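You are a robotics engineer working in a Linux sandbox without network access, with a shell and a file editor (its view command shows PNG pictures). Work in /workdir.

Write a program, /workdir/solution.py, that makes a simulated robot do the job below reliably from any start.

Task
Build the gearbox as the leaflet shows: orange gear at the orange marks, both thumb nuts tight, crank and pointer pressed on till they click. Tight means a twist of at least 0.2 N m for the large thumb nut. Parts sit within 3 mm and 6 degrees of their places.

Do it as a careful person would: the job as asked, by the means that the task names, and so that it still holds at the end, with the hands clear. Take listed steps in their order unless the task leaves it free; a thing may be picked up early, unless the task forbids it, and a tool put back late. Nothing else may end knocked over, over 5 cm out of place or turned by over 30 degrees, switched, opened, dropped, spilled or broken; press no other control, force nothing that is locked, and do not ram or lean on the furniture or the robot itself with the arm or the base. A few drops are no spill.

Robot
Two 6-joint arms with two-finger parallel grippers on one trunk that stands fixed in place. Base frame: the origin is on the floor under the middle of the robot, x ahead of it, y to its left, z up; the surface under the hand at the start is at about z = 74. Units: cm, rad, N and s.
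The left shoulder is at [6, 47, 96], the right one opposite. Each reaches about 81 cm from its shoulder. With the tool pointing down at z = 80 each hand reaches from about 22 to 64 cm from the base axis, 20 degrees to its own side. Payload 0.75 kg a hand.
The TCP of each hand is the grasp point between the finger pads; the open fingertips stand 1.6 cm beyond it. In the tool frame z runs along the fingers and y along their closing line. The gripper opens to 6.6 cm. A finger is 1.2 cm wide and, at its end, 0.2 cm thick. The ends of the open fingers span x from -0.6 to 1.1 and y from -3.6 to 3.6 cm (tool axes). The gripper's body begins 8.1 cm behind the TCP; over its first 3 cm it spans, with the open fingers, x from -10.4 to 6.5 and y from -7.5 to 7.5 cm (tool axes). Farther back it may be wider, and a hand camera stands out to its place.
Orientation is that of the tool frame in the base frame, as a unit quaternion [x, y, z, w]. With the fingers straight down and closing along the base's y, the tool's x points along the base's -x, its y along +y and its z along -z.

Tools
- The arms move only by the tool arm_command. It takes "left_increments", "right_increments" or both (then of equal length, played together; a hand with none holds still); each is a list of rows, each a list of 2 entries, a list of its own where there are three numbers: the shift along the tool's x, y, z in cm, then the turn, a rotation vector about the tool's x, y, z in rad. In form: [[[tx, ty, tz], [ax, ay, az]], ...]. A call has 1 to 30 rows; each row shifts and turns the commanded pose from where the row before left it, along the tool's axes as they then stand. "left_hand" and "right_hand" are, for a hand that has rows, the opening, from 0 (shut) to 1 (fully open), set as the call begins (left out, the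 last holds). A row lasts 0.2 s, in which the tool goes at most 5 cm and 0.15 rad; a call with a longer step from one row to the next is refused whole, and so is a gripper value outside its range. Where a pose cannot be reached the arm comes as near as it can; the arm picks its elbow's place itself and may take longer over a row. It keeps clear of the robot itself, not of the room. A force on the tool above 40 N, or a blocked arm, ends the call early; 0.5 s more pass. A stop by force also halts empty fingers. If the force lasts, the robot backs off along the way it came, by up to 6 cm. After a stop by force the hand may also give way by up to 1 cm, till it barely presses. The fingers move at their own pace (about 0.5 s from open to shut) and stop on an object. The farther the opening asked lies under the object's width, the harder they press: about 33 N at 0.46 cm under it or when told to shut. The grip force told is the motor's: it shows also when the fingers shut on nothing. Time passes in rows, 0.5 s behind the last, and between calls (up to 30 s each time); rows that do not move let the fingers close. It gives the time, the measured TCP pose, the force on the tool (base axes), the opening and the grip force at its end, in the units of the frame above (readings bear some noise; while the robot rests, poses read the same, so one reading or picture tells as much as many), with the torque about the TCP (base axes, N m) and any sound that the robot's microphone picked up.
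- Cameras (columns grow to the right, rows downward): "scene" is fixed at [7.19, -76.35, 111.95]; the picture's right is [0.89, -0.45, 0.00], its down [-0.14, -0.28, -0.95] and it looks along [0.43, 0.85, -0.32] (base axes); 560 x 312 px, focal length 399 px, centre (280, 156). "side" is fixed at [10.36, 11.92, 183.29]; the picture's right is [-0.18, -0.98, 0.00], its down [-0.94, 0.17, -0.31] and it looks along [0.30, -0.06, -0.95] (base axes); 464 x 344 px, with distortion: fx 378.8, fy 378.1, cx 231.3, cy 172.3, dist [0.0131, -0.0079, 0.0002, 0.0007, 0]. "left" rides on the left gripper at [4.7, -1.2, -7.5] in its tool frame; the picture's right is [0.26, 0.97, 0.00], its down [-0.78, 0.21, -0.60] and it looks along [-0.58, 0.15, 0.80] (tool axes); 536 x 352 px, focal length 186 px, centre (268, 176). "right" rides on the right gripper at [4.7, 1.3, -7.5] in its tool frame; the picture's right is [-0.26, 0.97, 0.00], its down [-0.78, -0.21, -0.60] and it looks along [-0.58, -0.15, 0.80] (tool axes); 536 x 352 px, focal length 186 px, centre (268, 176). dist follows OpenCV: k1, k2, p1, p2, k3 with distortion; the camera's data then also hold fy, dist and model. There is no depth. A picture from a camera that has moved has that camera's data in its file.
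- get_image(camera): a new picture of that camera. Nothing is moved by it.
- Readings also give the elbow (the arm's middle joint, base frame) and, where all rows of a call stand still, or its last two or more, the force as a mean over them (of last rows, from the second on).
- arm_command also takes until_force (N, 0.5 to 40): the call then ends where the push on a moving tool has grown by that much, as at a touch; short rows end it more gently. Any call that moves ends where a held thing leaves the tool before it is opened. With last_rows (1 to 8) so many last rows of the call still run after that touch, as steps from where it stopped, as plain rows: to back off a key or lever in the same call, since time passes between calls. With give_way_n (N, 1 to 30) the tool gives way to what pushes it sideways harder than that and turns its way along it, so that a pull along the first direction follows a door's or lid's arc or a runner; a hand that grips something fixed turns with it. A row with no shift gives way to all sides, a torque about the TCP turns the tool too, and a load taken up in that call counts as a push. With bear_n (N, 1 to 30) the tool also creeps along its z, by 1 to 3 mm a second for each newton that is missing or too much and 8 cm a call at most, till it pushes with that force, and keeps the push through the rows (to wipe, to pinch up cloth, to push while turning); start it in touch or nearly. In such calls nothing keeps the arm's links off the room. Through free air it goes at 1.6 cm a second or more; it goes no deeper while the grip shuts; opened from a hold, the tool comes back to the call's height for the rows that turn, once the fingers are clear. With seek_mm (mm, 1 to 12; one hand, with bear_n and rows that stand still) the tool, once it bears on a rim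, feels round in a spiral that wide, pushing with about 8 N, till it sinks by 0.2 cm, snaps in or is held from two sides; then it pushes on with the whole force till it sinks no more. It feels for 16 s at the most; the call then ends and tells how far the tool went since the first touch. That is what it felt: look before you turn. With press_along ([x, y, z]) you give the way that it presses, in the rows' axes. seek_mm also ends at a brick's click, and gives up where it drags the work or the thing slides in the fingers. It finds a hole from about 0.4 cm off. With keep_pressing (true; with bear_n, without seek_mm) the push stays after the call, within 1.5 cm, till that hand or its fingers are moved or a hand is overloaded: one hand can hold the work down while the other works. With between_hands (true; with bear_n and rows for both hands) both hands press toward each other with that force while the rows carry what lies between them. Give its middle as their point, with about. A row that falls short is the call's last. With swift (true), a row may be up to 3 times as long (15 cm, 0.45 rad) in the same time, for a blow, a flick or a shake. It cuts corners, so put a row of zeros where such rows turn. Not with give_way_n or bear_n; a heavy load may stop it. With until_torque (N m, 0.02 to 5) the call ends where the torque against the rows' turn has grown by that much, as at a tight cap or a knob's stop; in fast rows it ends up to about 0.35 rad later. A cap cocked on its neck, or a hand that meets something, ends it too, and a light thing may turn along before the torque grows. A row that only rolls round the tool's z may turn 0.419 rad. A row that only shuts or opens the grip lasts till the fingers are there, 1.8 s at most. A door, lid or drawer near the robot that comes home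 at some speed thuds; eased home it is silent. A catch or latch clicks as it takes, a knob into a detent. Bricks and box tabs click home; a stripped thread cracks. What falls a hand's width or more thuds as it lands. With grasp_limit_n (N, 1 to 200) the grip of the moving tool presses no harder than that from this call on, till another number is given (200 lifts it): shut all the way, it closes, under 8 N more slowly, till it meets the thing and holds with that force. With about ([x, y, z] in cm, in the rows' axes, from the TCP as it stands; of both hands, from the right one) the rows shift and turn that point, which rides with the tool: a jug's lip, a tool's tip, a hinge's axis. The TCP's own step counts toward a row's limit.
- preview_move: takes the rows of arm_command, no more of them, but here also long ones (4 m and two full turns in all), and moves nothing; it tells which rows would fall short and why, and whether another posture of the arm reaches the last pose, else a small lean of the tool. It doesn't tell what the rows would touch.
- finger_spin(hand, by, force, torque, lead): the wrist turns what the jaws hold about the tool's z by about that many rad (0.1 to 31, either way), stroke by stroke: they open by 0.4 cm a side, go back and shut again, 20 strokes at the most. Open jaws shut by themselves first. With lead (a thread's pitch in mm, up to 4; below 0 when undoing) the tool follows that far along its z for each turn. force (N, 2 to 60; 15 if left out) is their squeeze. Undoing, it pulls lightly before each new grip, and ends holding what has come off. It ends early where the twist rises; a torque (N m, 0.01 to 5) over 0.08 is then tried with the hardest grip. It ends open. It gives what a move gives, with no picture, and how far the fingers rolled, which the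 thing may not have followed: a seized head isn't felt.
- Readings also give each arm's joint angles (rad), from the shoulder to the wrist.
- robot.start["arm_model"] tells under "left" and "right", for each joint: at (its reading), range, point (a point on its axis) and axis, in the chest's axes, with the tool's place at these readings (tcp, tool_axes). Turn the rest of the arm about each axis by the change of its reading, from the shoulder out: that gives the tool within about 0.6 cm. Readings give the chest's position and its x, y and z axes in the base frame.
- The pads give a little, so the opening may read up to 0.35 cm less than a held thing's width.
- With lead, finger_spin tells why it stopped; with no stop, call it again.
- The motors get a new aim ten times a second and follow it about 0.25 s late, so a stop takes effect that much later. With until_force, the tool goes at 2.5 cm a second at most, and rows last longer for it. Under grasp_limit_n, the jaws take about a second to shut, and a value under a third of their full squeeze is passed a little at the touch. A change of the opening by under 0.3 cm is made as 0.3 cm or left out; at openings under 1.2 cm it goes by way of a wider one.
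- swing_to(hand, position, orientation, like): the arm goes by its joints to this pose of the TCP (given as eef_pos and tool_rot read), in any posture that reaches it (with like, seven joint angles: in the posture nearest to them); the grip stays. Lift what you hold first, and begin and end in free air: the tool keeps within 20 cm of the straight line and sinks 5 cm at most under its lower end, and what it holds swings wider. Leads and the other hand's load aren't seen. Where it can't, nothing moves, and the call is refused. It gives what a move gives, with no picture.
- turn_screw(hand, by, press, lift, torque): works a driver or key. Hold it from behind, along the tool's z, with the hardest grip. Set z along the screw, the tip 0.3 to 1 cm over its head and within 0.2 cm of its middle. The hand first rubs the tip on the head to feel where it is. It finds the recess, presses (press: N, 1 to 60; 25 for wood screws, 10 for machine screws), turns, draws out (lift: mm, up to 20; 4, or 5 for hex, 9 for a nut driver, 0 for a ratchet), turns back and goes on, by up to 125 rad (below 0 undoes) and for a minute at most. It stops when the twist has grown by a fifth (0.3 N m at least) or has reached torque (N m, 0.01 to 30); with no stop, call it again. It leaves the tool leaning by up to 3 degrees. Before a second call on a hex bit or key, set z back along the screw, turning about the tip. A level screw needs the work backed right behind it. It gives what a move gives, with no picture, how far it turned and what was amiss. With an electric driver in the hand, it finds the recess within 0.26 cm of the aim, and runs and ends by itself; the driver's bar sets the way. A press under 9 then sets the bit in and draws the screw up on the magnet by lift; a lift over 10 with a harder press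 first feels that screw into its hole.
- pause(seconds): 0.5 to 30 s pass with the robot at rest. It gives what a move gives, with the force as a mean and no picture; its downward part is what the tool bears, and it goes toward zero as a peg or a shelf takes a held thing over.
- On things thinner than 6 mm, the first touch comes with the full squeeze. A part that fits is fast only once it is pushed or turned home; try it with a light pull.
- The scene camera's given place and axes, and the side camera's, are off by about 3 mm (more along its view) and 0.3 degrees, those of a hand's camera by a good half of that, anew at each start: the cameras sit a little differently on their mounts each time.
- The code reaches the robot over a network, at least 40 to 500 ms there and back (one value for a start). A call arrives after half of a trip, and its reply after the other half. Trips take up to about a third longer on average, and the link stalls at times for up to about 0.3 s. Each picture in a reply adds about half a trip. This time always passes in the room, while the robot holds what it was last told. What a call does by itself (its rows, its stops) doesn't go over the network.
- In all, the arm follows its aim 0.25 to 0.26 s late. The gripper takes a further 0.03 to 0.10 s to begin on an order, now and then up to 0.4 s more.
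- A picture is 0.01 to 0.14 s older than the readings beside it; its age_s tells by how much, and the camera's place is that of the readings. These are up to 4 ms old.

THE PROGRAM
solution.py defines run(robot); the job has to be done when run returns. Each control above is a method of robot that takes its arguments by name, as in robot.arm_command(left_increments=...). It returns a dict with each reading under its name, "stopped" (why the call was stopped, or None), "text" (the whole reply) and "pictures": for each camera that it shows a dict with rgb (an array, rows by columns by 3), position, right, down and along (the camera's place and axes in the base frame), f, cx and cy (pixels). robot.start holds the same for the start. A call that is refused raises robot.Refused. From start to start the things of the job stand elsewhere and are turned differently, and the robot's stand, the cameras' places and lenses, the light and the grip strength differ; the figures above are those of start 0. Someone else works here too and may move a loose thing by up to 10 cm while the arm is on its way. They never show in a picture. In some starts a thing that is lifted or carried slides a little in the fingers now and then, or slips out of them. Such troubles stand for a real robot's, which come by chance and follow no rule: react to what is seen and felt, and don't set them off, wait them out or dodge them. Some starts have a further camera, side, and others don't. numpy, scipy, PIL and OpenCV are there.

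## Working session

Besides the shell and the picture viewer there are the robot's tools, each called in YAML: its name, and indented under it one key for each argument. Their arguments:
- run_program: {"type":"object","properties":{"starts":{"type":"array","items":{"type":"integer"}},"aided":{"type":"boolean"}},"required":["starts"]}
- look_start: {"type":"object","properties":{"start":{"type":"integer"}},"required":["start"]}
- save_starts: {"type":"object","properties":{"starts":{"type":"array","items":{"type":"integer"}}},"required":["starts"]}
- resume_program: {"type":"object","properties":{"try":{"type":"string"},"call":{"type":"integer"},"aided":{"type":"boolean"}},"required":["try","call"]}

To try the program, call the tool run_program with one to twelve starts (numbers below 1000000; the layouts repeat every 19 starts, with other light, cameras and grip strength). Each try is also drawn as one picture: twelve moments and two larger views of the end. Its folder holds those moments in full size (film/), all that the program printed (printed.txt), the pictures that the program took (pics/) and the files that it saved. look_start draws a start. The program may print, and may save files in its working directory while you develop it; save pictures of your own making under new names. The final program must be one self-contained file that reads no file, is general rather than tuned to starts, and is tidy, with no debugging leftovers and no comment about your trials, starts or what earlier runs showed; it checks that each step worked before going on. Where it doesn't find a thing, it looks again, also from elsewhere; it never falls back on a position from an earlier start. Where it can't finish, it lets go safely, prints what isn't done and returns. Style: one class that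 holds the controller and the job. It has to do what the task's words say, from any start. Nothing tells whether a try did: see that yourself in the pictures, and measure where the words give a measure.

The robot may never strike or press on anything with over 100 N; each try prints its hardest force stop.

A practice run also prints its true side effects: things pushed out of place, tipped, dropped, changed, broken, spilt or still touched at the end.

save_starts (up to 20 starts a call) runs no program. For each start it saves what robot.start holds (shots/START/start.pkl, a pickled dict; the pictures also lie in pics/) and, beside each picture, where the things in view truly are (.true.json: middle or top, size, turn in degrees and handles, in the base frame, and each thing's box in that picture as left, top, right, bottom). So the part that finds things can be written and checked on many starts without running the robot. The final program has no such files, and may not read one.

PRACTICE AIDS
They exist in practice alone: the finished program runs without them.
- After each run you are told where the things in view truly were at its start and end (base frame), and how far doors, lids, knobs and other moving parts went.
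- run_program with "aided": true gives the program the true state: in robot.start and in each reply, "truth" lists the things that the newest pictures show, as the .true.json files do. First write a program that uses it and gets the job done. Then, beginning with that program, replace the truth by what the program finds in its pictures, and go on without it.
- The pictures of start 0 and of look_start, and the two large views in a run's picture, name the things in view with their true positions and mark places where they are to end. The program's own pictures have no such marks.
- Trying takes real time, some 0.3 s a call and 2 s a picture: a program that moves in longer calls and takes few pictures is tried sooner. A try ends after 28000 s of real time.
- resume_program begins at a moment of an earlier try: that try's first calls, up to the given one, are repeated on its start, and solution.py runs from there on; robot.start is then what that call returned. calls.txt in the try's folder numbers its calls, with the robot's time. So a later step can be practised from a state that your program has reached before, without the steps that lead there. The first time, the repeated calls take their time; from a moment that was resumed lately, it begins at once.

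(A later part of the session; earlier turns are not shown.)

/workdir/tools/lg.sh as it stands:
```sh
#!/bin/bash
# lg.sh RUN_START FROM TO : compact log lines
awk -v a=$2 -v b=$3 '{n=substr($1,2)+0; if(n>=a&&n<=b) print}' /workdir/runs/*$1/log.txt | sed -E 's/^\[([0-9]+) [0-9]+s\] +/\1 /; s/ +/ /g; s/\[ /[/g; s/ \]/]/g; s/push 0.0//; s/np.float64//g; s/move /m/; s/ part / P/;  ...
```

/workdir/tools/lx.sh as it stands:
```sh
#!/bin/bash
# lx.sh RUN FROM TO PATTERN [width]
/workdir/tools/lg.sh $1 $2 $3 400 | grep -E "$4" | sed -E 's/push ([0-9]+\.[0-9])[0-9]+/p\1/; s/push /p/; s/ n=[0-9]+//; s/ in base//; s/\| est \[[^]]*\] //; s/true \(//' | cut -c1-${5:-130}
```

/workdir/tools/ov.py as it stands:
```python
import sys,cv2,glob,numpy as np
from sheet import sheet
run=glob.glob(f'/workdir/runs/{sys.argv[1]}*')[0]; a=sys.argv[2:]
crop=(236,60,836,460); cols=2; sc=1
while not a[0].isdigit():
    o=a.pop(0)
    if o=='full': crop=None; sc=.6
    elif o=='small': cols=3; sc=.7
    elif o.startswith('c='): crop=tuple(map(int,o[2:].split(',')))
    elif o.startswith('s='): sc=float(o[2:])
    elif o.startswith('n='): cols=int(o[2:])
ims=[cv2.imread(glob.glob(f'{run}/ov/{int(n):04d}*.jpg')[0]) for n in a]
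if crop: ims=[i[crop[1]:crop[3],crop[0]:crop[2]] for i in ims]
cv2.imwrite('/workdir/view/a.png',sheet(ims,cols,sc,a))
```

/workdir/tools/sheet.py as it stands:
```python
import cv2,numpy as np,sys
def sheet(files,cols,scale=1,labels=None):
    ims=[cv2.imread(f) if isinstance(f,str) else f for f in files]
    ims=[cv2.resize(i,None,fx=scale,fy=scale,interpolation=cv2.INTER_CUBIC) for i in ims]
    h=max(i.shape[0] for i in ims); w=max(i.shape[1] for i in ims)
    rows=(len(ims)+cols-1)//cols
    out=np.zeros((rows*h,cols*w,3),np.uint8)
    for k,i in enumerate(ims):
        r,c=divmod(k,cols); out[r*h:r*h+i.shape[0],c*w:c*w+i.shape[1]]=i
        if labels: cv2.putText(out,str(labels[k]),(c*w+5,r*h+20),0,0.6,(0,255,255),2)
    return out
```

```bash
cd /workdir; tools/lg.sh 029_start78 114 156 150 | grep -v " m[lr] .*push 2" | cut -c1-150; echo; tools/lg.sh 029_start84 1090 1125 130 | grep -vE "^[0-9]+ m[lr]"; echo;  tools/lg.sh 029_start85 1163 1200 130 | grep -vE "^[0-9]+ m[lr]"
```

```text
114 look r 
114 INSPECT bearing [45.1 -28.9 75.1] -> [([51.6, -33.3, 75.4], 0, (0.86), True, (1.0)), ([45.4, -33.7, 75.4], 0, (0.85), True, (1.0)), ([45.0, -28.7,
114 REPORT ['OFF red-sealed bearing [0.9 0.5 0.1] tilt 0/0', 'OFF red-sealed bearing [0.9 0.5 0.1] tilt 0/0', 'OFF red-sealed bearing [1 0.5 0.1] tilt
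114 SAVED s0 114
114 === STEP 0 bearing
114 TAKE bearing right cost 3.14 grip 29.0 final True at [50.4 -18.2 75.4] tilt 0
115 mr n=12 e[-0.5 0.5 0.2] F [0 0 2]  
116 look r 
117 mr n=7 e[0.7 -1.3 0.2] F [0 0 1]  
118 look r 
119 mr n=4 e[-0 -0.2 0.1] F [1 0 2]  
120 look r 
122 mr n=7 e[-0.2 0.1 -0.2] F [1 0 -2]  P[18.52 0.3 3.4] [-0 -0.01]
123 look r bear:1.0
123 in hand [0.01 -0.01 -0.02] [0 0] open 2.49
124 !! arm_command stopped in row 5 (right hand): the held thing left the tool; the commanded pose is now the measured one {'stopped in row 5 (right h
124 LOSE bearing
124 PRINT Setback: the bearing slipped out of the fingers; trying again.
124 RETRY bearing lost True stayed False
125 mr n=2 e[-0.4 -0.8 -3.1] F [-0 0 -2]  
127 mr n=19 e[-0.4 1.3 -1.4] F [-2 -2 -1]  
128 look r brid:0.7
129 mr n=11 e[0.8 -0.5 0.9] F [5 3 1]  
130 look r brid:0.7
130 CAND bearing [([46, -17], 0.82), ([45, 8], 0.1)]
131 mr n=17 e[1.1 0.8 1.1] F [3 3 -1]  
132 look r 
133 mr n=21 e[-0.4 -0.6 -0.7] F [-3 -1 -0]  
134 look r 
134 INSPECT bearing [46.4 -17.5 75.1] -> [([46.4, -17.5, 74.9], 0, (0.85), True, (1.0))]
134 TAKE bearing right cost 3.22 grip 29.0 final True at [46.4 -17.5 74.9] tilt 0
135 mr n=26 e[-0.9 0.9 -0.1] F [1 1 2]  
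136 look r 
137 mr n=7 e[0.4 -0.5 -0.2] F [0 1 1]  
138 look r base:0.4 thum:0.7
139 mr n=4 e[-0.4 0.5 0.1] F [-1 -0 4]  
140 look r base:0.2 bear:0.6
142 mr n=7 e[-0.6 -0.2 -0.7] F [2 2 -2]  P[17.49 -3.59 2.83] [0.01 0]
143 look r base:0.7 bear:1.0
143 in hand [0.04 -0 0.01] [0 0.01] open 2.49
144 mr n=30 e[-0.8 -0.7 -1.8] F [-0 -1 2]  P[-5.86 -0.07 3.68] [-0.01 0]
145 look r bear:1.0
146 mr n=3 e[0.7 0.2 -0.4] F [-4 -4 1]  P[-6.02 0.08 2.47] [0 -0]
147 look r bear:1.0
148 mr n=2 e[-0.4 -0.8 -1.8] F [3 5 -2]  P[-5.91 -0.04 2.32] [-0 -0]
149 look r bear:1.0
150 mr n=2 e[-0.3 0.3 -0.3] F [-5 -6 1]  P[-6.04 -0.03 2.47] [0 0]
151 look r bear:1.0
152 mr n=2 e[-0.1 0.2 -0.6] F [5 7 -2]  P[-6.02 -0 2.44] [0 0]
153 look r bear:1.0
154 mr n=3 e[-0.1 -0.6 1.1] F [-1 -1 1]  P[-5.94 -0 2.14] [0 -0]
154 work 0.24 0.1
155 !! arm_command stopped in row 8 (right hand): the held thing left the tool; the commanded pose is now the measured one {'stopped in row 8 (right h
155 LOSE bearing
155 PRINT Setback: the bearing slipped out of the fingers; trying again.
156 mr n=7 e[-0.7 1.9 0.8] F [5 7 -1]  

1091 look l base:0.1 yell:0.0 gree:0.0 brid:0.2
1096 look l base:0.1 yell:0.0 gree:0.0 brid:0.4 bear:0.0 bear:0.0
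1099 look l base:0.1 yell:0.1 gree:0.0 bear:1.0
1099 in hand [-0.04 0.01 -0.09] [-0.03 0.01] open 2.49
1100 !! arm_command stopped in row 5 (left hand): the held thing left the tool; the commanded pose is now the measured one {'stopp
1100 LOSE bearing
1100 PRINT Setback: the bearing slipped out of the fingers; trying again.
1100 RETRY bearing lost True stayed False
1105 look r base:0.1 oran:0.0 blue:0.0 yell:0.0 gree:0.0 brid:0.1 bear:0.0 bear:0.0
1107 look r base:0.1 oran:0.0 blue:0.0 yell:0.0 gree:0.0 brid:0.1 bear:0.0
1107 CAND bearing [([49, -4], 0.74), ([42, 6], 0.68), ([45, 3], 0.66), ([47, -1], 0.65), ([28, 12], 0.21), ([35, 14], 0.18)]
1109 look r base:0.1 blue:0.0 yell:0.0 gree:0.0 slee:0.1 brid:0.1 bear:0.1
1111 look r base:0.1 oran:0.0 blue:0.0 yell:0.0 gree:0.0 brid:0.1 bear:0.0 bear:0.0
1113 look r base:0.1 oran:0.0 blue:0.0 yell:0.0 gree:0.0 cran:0.7 slee:0.0 brid:0.1 bear:0.0 bear:0.0
1115 look r base:0.1 oran:0.0 blue:0.0 yell:0.0 gree:0.0 slee:0.0 brid:0.5 bear:0.0 bear:0.0
1115 INSPECT bearing [49.3 -3.8 75.1] -> [([44.2, 2.2, 75.9], 1, (0.81), True, None)]
1115 TAKE bearing left cost 1.6 grip 22.0 final True at [44.2 2.2 75.9] tilt 1
1118 look l base:0.0 oran:0.0 blue:0.0 yell:0.0 gree:0.0 slee:0.0 slee:0.7 brid:0.5 bear:0.1
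1120 look l base:0.1 oran:0.0 yell:0.0 gree:0.0 slee:0.0 bear:0.2
1122 look l base:0.1 oran:0.0 yell:0.0 gree:0.0 slee:0.1 brid:0.1 bear:0.1

1164 look l brid:0.6
1166 look l base:0.6 brid:0.6
1170 look l base:0.5 brid:0.6
1173 look l base:0.7 oran:0.0 brid:0.5 bear:1.0
1173 in hand [-0.06 0 -0.17] [-0 -0] open 2.45
1174 !! arm_command stopped in row 6 (left hand): the held thing left the tool; the commanded pose is now the measured one {'stopp
1174 LOSE bearing
1174 PRINT Setback: the bearing slipped out of the fingers; trying again.
1177 look l oran:0.2 brid:0.6 bear:0.7
1177 REFIT bearing [0 0 0.3] [0 0 0]
1179 look l oran:0.0 bear:0.1
1179 LOSE bearing
1179 RETRY bearing lost True stayed False
1181 look l oran:0.1 blue:0.7 yell:0.6 brid:0.5
1183 look l oran:0.0
1183 CAND bearing []
1185 look l oran:0.1 yell:0.5 gree:0.7 brid:0.6
1187 look l oran:0.0 blue:0.7 brid:0.7
1190 look r yell:0.7
1193 look l blue:0.6 gree:0.7 brid:0.4
1193 CAND bearing [([46, 4], 0.03)]
1195 look l oran:0.1 slee:0.2
1197 look l oran:0.0 blue:0.6 slee:0.1
1199 look l base:0.7 oran:0.0 brid:0.7
```

```bash
cd /workdir/tools; ./lg.sh 029_start83 884 935 140; python ov.py 029_start83 full 890 894 898 901 904 912
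```

```text
885 mr n=8 e[0.2 0.5 0.5] F [0 -0 -3]  
886 look r yell:0.6 slee:0.2 brid:0.3
886 DONE 9 in 60 calls sup 0.25 sleeve in base [10.2 -0 2.15] axis [0 0] | est [51.32 -13.66 78.64] | true ([51.1, -12.9, 78.6], 0, [76.1, 8
886 SAVED s10 886
886 === STEP 10 bridge
886 TAKE bridge right cost 0.45 grip 0.0 final True at [55.4 -29 75.8] tilt 1
887 mr n=3 e[0.5 0.3 0.6] F [-0 -0 -2]  
889 mr n=33 e[2 0.7 0.6] F [1 1 2]  
890 look r slee:0.3 brid:0.5 bear:0.0 bear:0.0
891 mr n=8 e[2.4 1.2 0.1] F [1 1 1]  
892 look r brid:0.5 bear:0.0 bear:0.0
893 mr n=2 e[1 1.4 0.3] F [5 2 -2]  
894 look r brid:0.5 bear:0.0 bear:0.0
895 mr n=4 e[-0.4 -0 -2] F [-2 -0 2]  
896 mr n=2 e[-1.2 -0.3 -2.1] F [2 1 -1]  
897 mr n=2 e[0.1 0.2 0.5] F [-2 -0 -2]  
898 look r brid:0.5 bear:0.0
900 mr n=7 e[1.2 0.3 -0.9] F [-1 -0 -3]  P[22.88 -9.54 3.74] [-0.01 -0.02]
901 look r brid:0.5 bear:0.0 bear:0.0
901 REFIT bridge [0 0 0] [0 0 0]
901 in hand [-0.12 -0.01 -0.15] [-0 0] open 3.52
903 mr n=36 e[0.2 -0.7 1.5] F [1 0 1]  P[0.1 -0.08 12.03] [-0 -0]
904 look r brid:0.5
904 REFIT bridge [0 0 0] [0 0 0]
905 mr n=4 e[0.1 -0.4 2.2] F [2 -0 3]  P[0.04 -0.03 10.47] [-0 -0]
906 look r brid:0.5
906 REFIT bridge [0 0 0] [0 0 0]
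907 mr n=2 e[1.1 0 2.5] F [4 4 4]  P[0.09 0.07 10.5] [-0 -0]
908 look r brid:0.5
908 REFIT bridge [0 0 0] [0 0 0]
909 mr n=2 e[0.5 0.4 3] F [4 4 -0]  P[0.01 0.07 10.55] [-0 -0.01]
910 look r brid:0.5
910 REFIT bridge [-0 0 0] [0 -0 0]
911 mr n=2 e[1.2 1.6 2.4] F [3 3 9]  P[-0.01 0.22 10.49] [0 -0.01]
912 look r brid:0.5
912 REFIT bridge [-0 0 0] [0 -0 0]
913 mr n=3 e[0.4 0.1 3.1] F [4 5 2]  P[0.01 0.05 10.51] [0 -0.01]
913 work 0.015 0.09
914 mr n=17 e[-0.1 -0.7 0.4] F [-4 -4 3] push 2.0 P[0.04 -0.07 10.5] [-0 0]
915 mr n=3 e[0.1 0.2 2.8] F [1 1 1]  P[-0 0.02 10.48] [-0 -0]
915 work 0.015 0.18
916 mr n=17 e[-2.9 -0.3 0.3] F [-4 -4 2] push 2.0 P[-0.2 -0.2 10.47] [-0 0]
917 mr n=3 e[0.1 0.8 3] F [-6 -4 2]  P[-0.04 0.07 10.47] [0 -0]
917 work 0.015 0.27
918 mr n=17 e[-2 0.1 0.4] F [-4 -4 1] push 2.0 P[-0.15 -0.12 10.47] [-0 0]
919 mr n=3 e[-0.1 0.7 3.3] F [-4 -4 3]  P[-0.05 0.06 10.49] [0 -0.01]
920 look r brid:0.5
920 REFIT bridge [0 0 0] [0 0 0]
921 mr n=2 e[1.1 1.4 2.1] F [2 3 9]  P[-0.02 0.27 10.51] [0 -0.02]
922 mr n=2 e[0.6 0.9 2.7] F [-5 -4 2]  P[-0.01 0.12 10.52] [-0 -0.01]
923 look r brid:0.5
923 REFIT bridge [0 0 0] [0 0 0]
924 mr n=2 e[1 1.3 2.9] F [0 -0 5]  P[-0.01 0.19 10.54] [-0 -0.01]
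925 look r brid:0.5
925 REFIT bridge [-0 0 -0] [0 -0 0]
926 mr n=2 e[0.2 0.2 2.9] F [-4 -4 2]  P[0 0.04 10.53] [-0 -0.01]
927 look r brid:0.5
927 REFIT bridge [-0 0 -0] [0 -0 0]
928 mr n=2 e[0.9 1 3.2] F [-3 -3 3]  P[0.01 0.15 10.57] [-0 -0.01]
929 look r brid:0.5
929 REFIT bridge [-0 0 -0] [0 -0 0]
930 mr n=3 e[1.1 0.8 3] F [-2 -2 4]  P[0.03 0.14 10.58] [-0 -0.01]
930 work 0.015 0.09
931 mr n=17 e[-0.8 -0.2 0.1] F [-3 -2 2] push 2.0 P[-0.05 -0.08 10.55] [-0 0]
932 mr n=3 e[0.3 0.7 3.4] F [3 3 4]  P[-0.02 0.07 10.58] [0 -0]
932 work 0.015 0.18
933 mr n=17 e[0.5 -0.2 0] F [-1 -0 7] push 2.0 P[0.05 0.02 10.54] [-0 -0]
934 mr n=3 e[0.8 0.9 3.2] F [-1 -2 4]  P[0 0.14 10.56] [-0 -0.01]
934 work 0.015 0.27
935 mr n=17 e[0.5 -1 0.3] F [-3 -4 2] push 2.0 P[0.11 -0.06 10.56] [-0 0]
```

View /workdir/view/a.png

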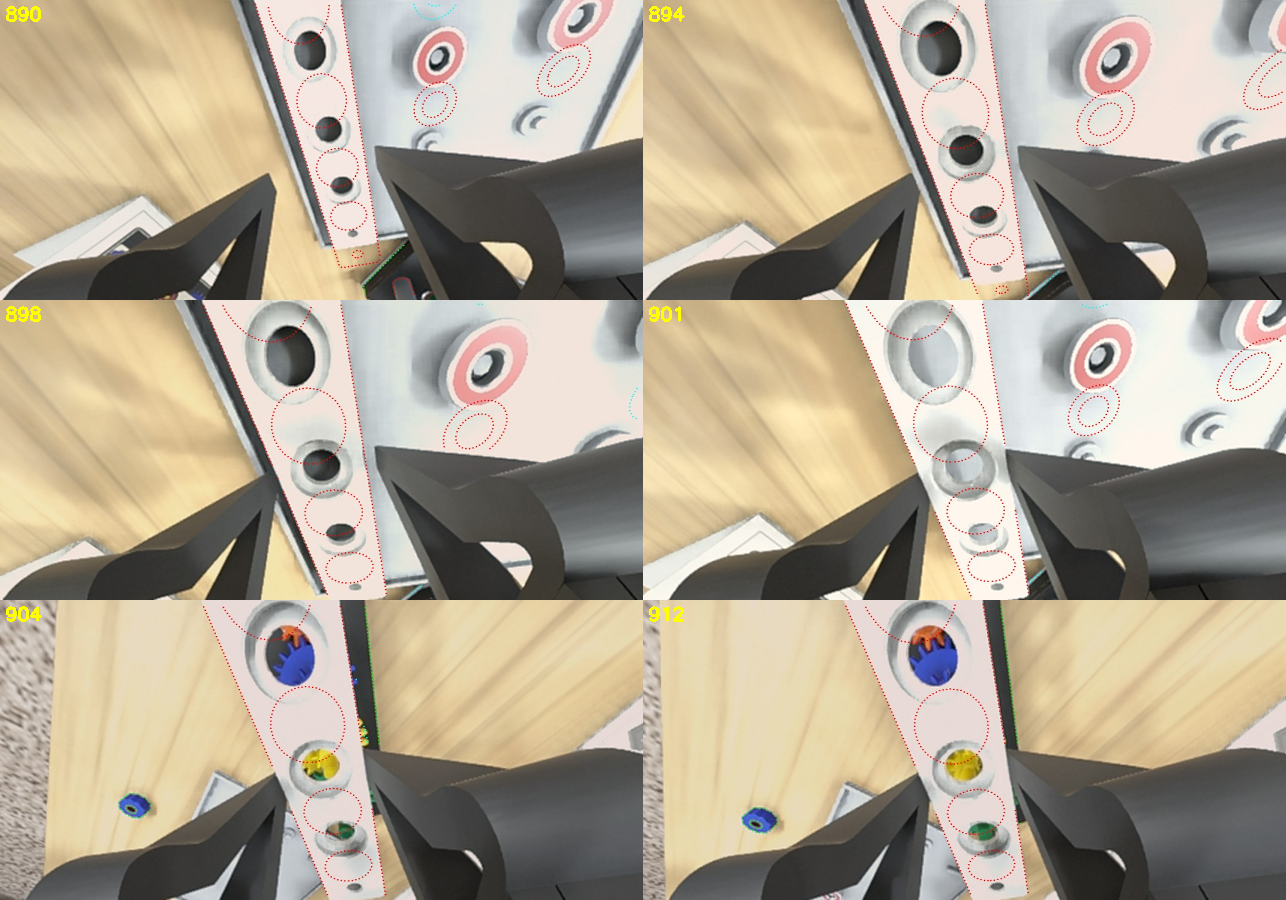

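```bash
cd /workdir; grep -h "DONE" runs/029_*/log.txt | sed -E 's/.*DONE ([0-9]+) in ([0-9]+) calls sup ([0-9.a-zA-Z]+).*/\1 \3/' | awk '{a[$1]=a[$1]" "$2} END{for(k in a) print k":"a[k]}' | sort -n; grep -h "DONE [4-7] \|DONE 10 " runs/029_*/log.txt | sed -E 's/.*DONE ([0-9]+) in.*in base/\1/; s/\| est \[[^]]*\]//; s/ +/ /g' | sort -n | cut -c1-120; tools/lx.sh 029_start76 1299 1386 "TAKE|push|RELEASE|BEFORE|TAMP|DONE|heard|PRESSED" 130 | head -50
```

```text
0: 1.0 1.0 1.0 1.0 1.0 1.0 1.0 1.0 0.96 1.0
1: 1.0 1.0 1.0 1.0 1.0 1.0 1.0 1.0 1.0 1.0
2: 1.0 1.0 1.0 1.0 1.0 1.0 1.0 1.0 1.0 1.0
3: 1.0 1.0 1.0 1.0 1.0 1.0 1.0 1.0 1.0 1.0
4: 0.96 0.88 0.87 0.95 0.95 0.96 0.85 0.9 0.87 0.94
5: 0.85 0.78 0.86 0.87 0.79 0.88 0.72 0.77 0.9 0.81
6: 0.92 0.82 0.82 0.96 0.88 0.83 0.79 0.89 0.89 0.81
7: 0.96 0.82 0.9 0.91 0.86 0.93 0.83 0.88 0.98 0.93
8: 0.45 0.2 0.21 0.51 0.55 0.6 0.41 0.08 0.34 0.29
9: 0.16 0.07 0.05 None 0.0 0.0 0.61 0.25 0.03 0.09
10: 0.95 0.97 0.99 0.98 0.97 0.92 1.0 0.92
11: 1.0 0.9 1.0 0.0
12: 1.0 1.0 1.0
13: 1.0 1.0 1.0
14: 1.0 1.0 1.0
15: 0.91 0.93 0.97
16: 0.87 0.87 0.98
17: 0.84 0.82
18: 0.85 0.88
4 [-5.92 0.05 1.1 ] axis [-0.017 -0.034] | true ([44.9, -0.3, 79.7], 1, [75.0, 84.3])
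4 [-5.93 0.01 1.18] axis [-0.012 -0.002] | true ([41.4, 10.5, 79.7], 1, [75.1, 84.4])
4 [-5.93 0.06 1.13] axis [-0.005 -0.023] | true ([48.5, 4.5, 79.7], 0, [75.1, 84.4])
4 [-5.95 0.06 1.3 ] axis [-0.054 -0.002] | true ([52.0, 22.3, 79.7], 3, [75.0, 84.5])
4 [-5.96 -0.07 1.32] axis [-0.015 -0.018] | true ([45.5, 12.7, 79.7], 1, [75.0, 84.4])
4 [-5.96 0.03 1.13] axis [-0.002 -0.017] | true ([45.9, 7.2, 79.7], 1, [75.0, 84.3])
4 [-5.98 0.01 1.21] axis [ 0.04 -0.044] | true ([49.9, 11.2, 79.7], 3, [75.0, 84.4])
4 [-6. 0. 1.37] axis [ 0.036 -0.05 ] | true ([47.4, 5.3, 79.7], 4, [75.0, 84.5])
4 [-6.04 0.02 1.29] axis [ 0.026 -0.061] | true ([45.3, 12.1, 79.7], 4, [75.0, 84.5])
4 [-6.1 -0.03 1.43] axis [ 0.016 -0.013] | true ([38.4, -3.3, 79.8], 2, [75.1, 84.5])
5 [-1.93 -0.02 1.2 ] axis [-0.02 -0.009] | true ([45.6, 8.7, 79.0], 1, [75.0, 82.9])
5 [-1.93 0.02 1.07] axis [-0.003 -0.03 ] | true ([48.4, 7.7, 78.9], 1, [74.9, 82.8])
5 [-1.96 -0.01 1.09] axis [0.005 0.008] | true ([45.3, -4.2, 78.9], 1, [75.0, 82.8])
5 [-1.96 -0.03 1.25] axis [-0.006 -0.017] | true ([41.5, -5.7, 78.9], 2, [74.9, 82.9])
5 [-1.98 -0. 1.27] axis [-0.011 -0.023] | true ([51.8, 18.1, 78.9], 1, [75.0, 82.8])
5 [-1.98 0.05 1.13] axis [-0.03 -0.007] | true ([42.1, 6.8, 78.9], 3, [74.9, 82.9])
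5 [-1.99 0.04 1.1 ] axis [-0.006 -0.009] | true ([45.9, 8.2, 78.9], 1, [75.0, 82.7])
5 [-1.99 0.05 1.16] axis [ 0.005 -0.034] | true ([45.9, 3.2, 78.9], 1, [74.9, 82.8])
5 [-2. -0.02 1.16] axis [ 0.014 -0.013] | true ([47.7, 1.4, 78.9], 1, [75.0, 82.8])
5 [-2.01 0.03 1.14] axis [ 0.022 -0.049] | true ([48.9, 0.5, 78.9], 3, [74.9, 83.0])
6 [ 1.99 -0.02 1.21] axis [0.043 0.006] | true ([44.8, -8.2, 78.9], 3, [74.8, 83.0])
6 [ 2.02 -0.03 1.02] axis [ 0.005 -0.003] | true ([42.9, 2.7, 78.9], 0, [75.0, 82.7])
6 [ 2.03 -0.01 1.07] axis [-0.01 -0.025] | true ([46.9, 4.1, 78.9], 1, [74.9, 82.8])
6 [ 2.03 -0.03 1.15] axis [ 0.031 -0.04 ] | true ([45.5, 4.5, 78.9], 3, [74.9, 82.9])
6 [ 2.05 -0.02 1.23] axis [-0.038 -0.038] | true ([51.8, 14.2, 78.9], 3, [74.9, 82.9])
6 [ 2.12 -0.08 1.1 ] axis [-0.007 -0.015] | true ([45.7, -0.8, 78.9], 2, [74.9, 82.9])
6 [1.99 0. 1.13] axis [ 0.011 -0.047] | true ([47.8, -2.6, 78.9], 3, [74.9, 83.0])
6 [2. 0.07 1.12] axis [-0.004 -0.024] | true ([49.6, -3.4, 78.9], 1, [75.0, 82.8])
6 [2.01 0.08 1.13] axis [ 0.004 -0.02 ] | true ([46.3, 4.2, 78.9], 1, [74.9, 82.8])
6 [2.09 0.03 1.08] axis [-0.018 0.001] | true ([45.4, -8.2, 78.9], 0, [75.0, 82.7])
7 [ 5.98 -0.06 1.16] axis [-0. -0.023] | true ([48.1, -6.5, 79.7], 1, [74.9, 84.4])
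7 [ 6. -0.12 1.11] axis [0.018 0.006] | true ([45.4, 0.2, 79.7], 2, [74.9, 84.5])
7 [ 6.01 -0.03 1.11] axis [ 0.008 -0.034] | true ([45.7, -4.8, 79.7], 2, [74.9, 84.5])
7 [ 6.01 -0.09 1.1 ] axis [-0.011 -0.016] | true ([45.7, 0.7, 79.7], 0, [75.0, 84.3])
7 [ 6.05 -0.1 1.14] axis [-0.002 -0.006] | true ([45.7, -12.2, 79.7], 0, [75.1, 84.4])
7 [ 6.13 -0.04 1.22] axis [-0.03 -0.031] | true ([51.8, 10.1, 79.7], 1, [75.0, 84.5])
7 [5.98 0.03 1.14] axis [ 0.004 -0.016] | true ([50.2, -7.3, 79.8], 1, [75.1, 84.5])
7 [6.03 0.03 1.18] axis [-0.005 0.01 ] | true ([47.9, -10.4, 79.8], 1, [75.1, 84.5])
7 [6.05 0.04 1.22] axis [-0. 0.018] | true ([46.8, 0.3, 79.8], 2, [75.0, 84.6])
7 [6.05 0.09 1.05] axis [-0.01 0.003] | true ([43.8, -1.1, 79.7], 1, [75.0, 84.4])
10 [ 0.04 -0.06 7.09] axis [ 0.005 -0.005] | true ([49.3, -1.4, 81.6], 0, [81.1, 82.1])
10 [ 0.08 -0.07 7.19] axis [ 0.001 -0.001] | true ([47.8, 5.9, 81.6], 0, [81.1, 82.1])
10 [ 0.12 -0.08 7.22] axis [-0.003 -0.009] | true ([45.1, 5.8, 81.6], 0, [81.1, 82.1])
10 [-0.06 -0.1 7.27] axis [ 0.003 -0.001] | true ([51.8, 16.1, 81.6], 0, [81.1, 82.1])
10 [0.04 0. 7.11] axis [ 0.004 -0.001] | true ([45.3, -6.2, 81.6], 0, [81.1, 82.1])
10 [0.07 0. 7.18] axis [0.002 0.001] | true ([47.7, -0.5, 81.6], 0, [81.1, 82.1])
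10 [0.07 0.03 7.19] axis [0.003 0.001] | true ([42.5, 4.7, 81.6], 0, [81.1, 82.1])
10 [0.09 0.01 7.17] axis [-0. -0.001] | true ([45.9, 1.3, 81.6], 0, [81.1, 82.1])
1299 DONE 16 in 165 calls sup 0.87 thumb nut [10.17 -0.08 8.14] axis [-0 -0.001] | true None
1299 TAKE pointer left cost 0.7 grip 15.0 final True at [54.5 56.8 74.9] tilt 1
1329 ml e[-1.2 2.6 -3.4] F [4 -6 -0] p2.0 P[5.77 -0.08 10.3] [0.01 0]
1332 ml e[-0.3 0.6 -1.2] F [3 -3 2] p4.0 P[5.94 -0.01 9.67] [0 0]
1333 ml e[-0.2 0.7 0.2] F [-2 3 3] p3.3 P[5.96 -0 9.39] [0.01 0]
1334 ml e[-0.1 0.4 2.8] F [-0 2 5] p3.4 P[6.01 -0 9.37] [0 0]
1335 ml e[-0.1 0.5 2.9] F [3 -5 10] p6.9 P[6 0 9.36] [0 0]
1336 ml e[-0.4 0.8 3] F [4 -4 10] p10.4 P[5.96 -0.02 9.36] [0 0]
1337 ml e[-0.3 1.1 2.9] F [3 -2 12] p13.9 P[5.95 0.01 9.35] [0.01 -0]
1338 ml e[-0.2 1.6 2.9] F [5 -5 15] p17.4 P[5.94 0.01 9.34] [0 0]
1339 ml e[-0.1 1.8 2.9] F [2 -0 17] p18.0 P[5.94 0.01 9.33] [0.01 0]
1340 !! arm_command None {'heard': 'snap'} 
1340 ml e[-0 1.4 2.1] F [-1 4 19] p18.0 P[6.01 0.02 9.24] [0.01 0]
1341 RELEASE pointer [6.02 0.03 9.24] axis [0.004 0.003] | true None
1345 DONE 17 in 46 calls sup 0.84 pointer [6.01 0.01 9.28] axis [0.004 0.001] | true None
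1345 TAKE crank left cost 6.95 grip -78.0 final True at [29.5 16.4 74.9] tilt 95
1379 ml e[-2.3 0.1 -0.2] F [3 -3 14] p4.0 P[-6.03 -0.28 9.54] [-0.02 0.03]
1380 ml e[-2.9 -0.3 3.6] F [-4 0 11] p3.8 P[-5.99 -0.18 9.58] [-0.01 0.02]
1381 !! arm_command None {'heard': 'snap'} 
1381 ml e[-4.8 -0.6 1.8] F [2 -2 25] p7.3 P[-5.97 -0.38 9.34] [-0.05 0.06]
1382 RELEASE crank [-6.02 -0.28 9.44] axis [-0.019 -0.008] | true None
1386 DONE 18 in 41 calls sup 0.85 crank [-6.02 -0.26 9.44] axis [-0.006 0.008] | true None
```

```bash
cd /workdir; for s in 82 79; do grep -E "twist|strokes" runs/029_start$s/log.txt | sed -E 's/^\[([0-9]+) [0-9]+s\] +move . n=([0-9]+).*push ([0-9.]+).*twist ([^ ]+) .*/\2:\4/; s/^\[.*strokes/\nstrokes/' | tr '\n' ' ' | sed 's/strokes/\nstrokes/g'; echo; done; grep -h "grasp_force" runs/*/printed.txt | sort | uniq -c | sort -rn | head; tools/lx.sh 029_start82 1452 1500 "." 110 | head -40
```

```text
 
strokes left [  0. 190. 200.] 27:0.06 27:0.07 27:0.09 27:0.02 27:0.11 27:0.05 27:0.07 27:0.06 27:0.03 27:0.06 27:-0.36 3:0.39 3:0.41 2:0.39 3:0.38 3:0.46 3:0.29 2:0.32 2:0.38 2:0.32 2:0.4  
strokes left [ 29. 250. 120.] 17:0.08 17:0.06 17:0.01 17:0.09 17:0.09 17:0.05 17:0.05 17:0.05 17:0.06 17:0.06 17:0.07 17:0.12 17:0.07 17:0.1 17:0.07 17:0.06 17:0.09 17:-0.21 3:0.31 3:0.35 2:0.36 3:0.4 3:0.44 3:0.44 2:0.33 2:0.34 2:0.38 2:0.38  
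strokes left [ 22. 340. 100.] 
 
strokes left [  0. 180. 200.] 27:0.05 27:0.05 27:0.11 27:0.07 27:0.09 27:0.13 27:0.04 27:0.03 27:0.09 27:0.08 27:0.07 27:-0.33  
strokes left [  0. 180. 200.] 27:-0.25 3:0.38 3:0.41 2:0.39 3:0.4 3:0.33 3:0.34 2:0.38 2:0.33 2:0.37 2:0.38  
strokes right [  8. 110. 170.] 23:0.09 23:0.05 23:0.06 23:0.07 23:0.02 23:0.08 23:0.08 23:0.07 23:0.05 23:0.05 23:0.08 23:0.08 23:-0.3 3:0.35 3:0.41 2:0.31 3:0.29 3:0.4 3:0.42 2:0.34 2:0.36 2:0.36 2:0.27 
      4 right_grasp_force: 0.1
      4 left_grasp_force: 0.1
      2 right_grasp_force: 0.0
      2 left_grasp_force: 0.0
      1 chest axes: [[1.0, 0.0, 0.0], [0.0, 1.0, 0.0], [0.0, 0.0, 1.0]] [] ['stopped', 'text', 'time', 'left_eef_pos', 'left_tool_rot', 'left_wrist_force', 'left_torque', 'left_opening', 'left_grasp_force', 'left_joint angles', 'left_elbow', 'right_eef_pos', 'right_tool_rot', 'right_wrist_force', 'right_torque', 'right_opening', 'right_grasp_force', 'right_joint angles', 'right_elbow', "left joints allow a turn about the tool's z of", 'chest position', 'chest axes', 'truth', 'pictures']
      1 chest axes: [[1.0, 0.0, 0.0], [0.0, 1.0, 0.0], [0.0, 0.0, 1.0]] [] ['stopped', 'text', 'time', 'left_eef_pos', 'left_tool_rot', 'left_wrist_force', 'left_mean force', 'left_torque', 'left_opening', 'left_grasp_force', 'left_joint angles', 'left_elbow', 'right_eef_pos', 'right_tool_rot', 'right_wrist_force', 'right_mean force', 'right_torque', 'right_opening', 'right_grasp_force', 'right_joint angles', 'right_elbow', 'chest position', 'chest axes', 'truth', 'pictures']
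      1 chest axes: [[1.0, 0.0, 0.0], [0.0, 1.0, 0.0], [0.0, 0.0, 1.0]] [] ['stopped', 'text', 'time', 'left_eef_pos', 'left_tool_rot', 'left_wrist_force', 'left_mean force', 'left_torque', 'left_opening', 'left_grasp_force', 'left_joint angles', 'left_elbow', 'right_eef_pos', 'right_tool_rot', 'right_wrist_force', 'right_mean force', 'right_torque', 'right_opening', 'right_grasp_force', 'right_joint angles', 'right_elbow', "left joints allow a turn about the tool's z of", 'chest position', 'chest axes', 'truth', 'pictures']
1452 look l 
1452 strokes left [29 250 120]
1453 ml e[-0.9 -0.2 0.8] F [-0 0 1]  
1454 look l base:0.6 yell:0.3 slee:0.0
1455 ml e[0.3 0.4 -0.2] F [0 -1 2]  
1456 look l base:0.7 yell:0.2 slee:0.2 brid:0.7
1458 ml e[0.1 1.6 -1.7] F [-3 2 -0] p1.5 tip [10.45 -0.2 8.71] twist 0.08 dq6 0.001 open 2.5
1460 look l 
1461 ml e[-0.9 0.2 -0.5] F [-3 6 -0]  
1462 ml e[-0.2 0.3 0] F [-3 6 1]  
1463 look l base:0.7 slee:0.1 brid:0.7
1464 ml e[-1.1 -0.2 -0.4] F [3 -4 -1]  
1465 look l base:0.7 blue:0.7 slee:0.2 brid:0.7
1466 ml e[-1.3 0.7 0.5] F [5 -6 -0]  
1467 look l base:0.7 slee:0.2 brid:0.7
1469 ml e[0.2 3.5 -0.7] F [-7 5 1] p1.5 tip [10.24 -0.22 8.85] twist 0.06 dq6 0.002 open 2.5
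1471 look l 
1472 ml e[-1.1 0.9 -0.9] F [-4 5 2]  
1473 ml e[-0.2 0.5 -0.6] F [-4 5 -0]  
1474 look l base:0.7 slee:0.1 brid:0.7
1475 ml e[0.3 0.2 0] F [4 -5 -1]  
1476 look l base:0.7 slee:0.1 brid:0.7
1478 ml e[0.5 2.2 -1.9] F [-4 2 -0] p1.5 tip [10.39 -0.15 8.74] twist 0.01 dq6 -0.001 open 2.5
1480 look l 
1481 ml e[-1.7 -0.3 -0.2] F [-3 4 0]  
1482 ml e[0.4 1.2 0.2] F [-4 5 0]  
1483 look l base:0.7 slee:0.1 brid:0.7
1484 ml e[-0.4 0.8 -0.6] F [4 -5 -1]  
1485 look l base:0.7 slee:0.2 brid:0.7
1486 ml e[-0.5 0.3 -1.1] F [-4 5 1]  
1487 look l base:0.7 slee:0.2 brid:0.7
1489 ml e[0.4 2.1 -1.9] F [-2 2 0] p1.5 tip [10.37 -0.16 8.68] twist 0.09 dq6 0.007 open 2.5
1491 look l 
1492 ml e[-0.6 -0.3 0.4] F [-4 5 -1]  
1493 ml e[0.6 0.6 0.6] F [4 -6 -2]  
1494 look l base:0.7 slee:0.1 brid:0.7
1495 ml e[-1.4 0.1 -0.5] F [4 -5 -1]  
1496 look l base:0.7 slee:0.2 brid:0.7
1497 ml e[-0.2 0.5 0.6] F [4 -6 -0]  
1498 look l base:0.7 slee:0.2 brid:0.7
```

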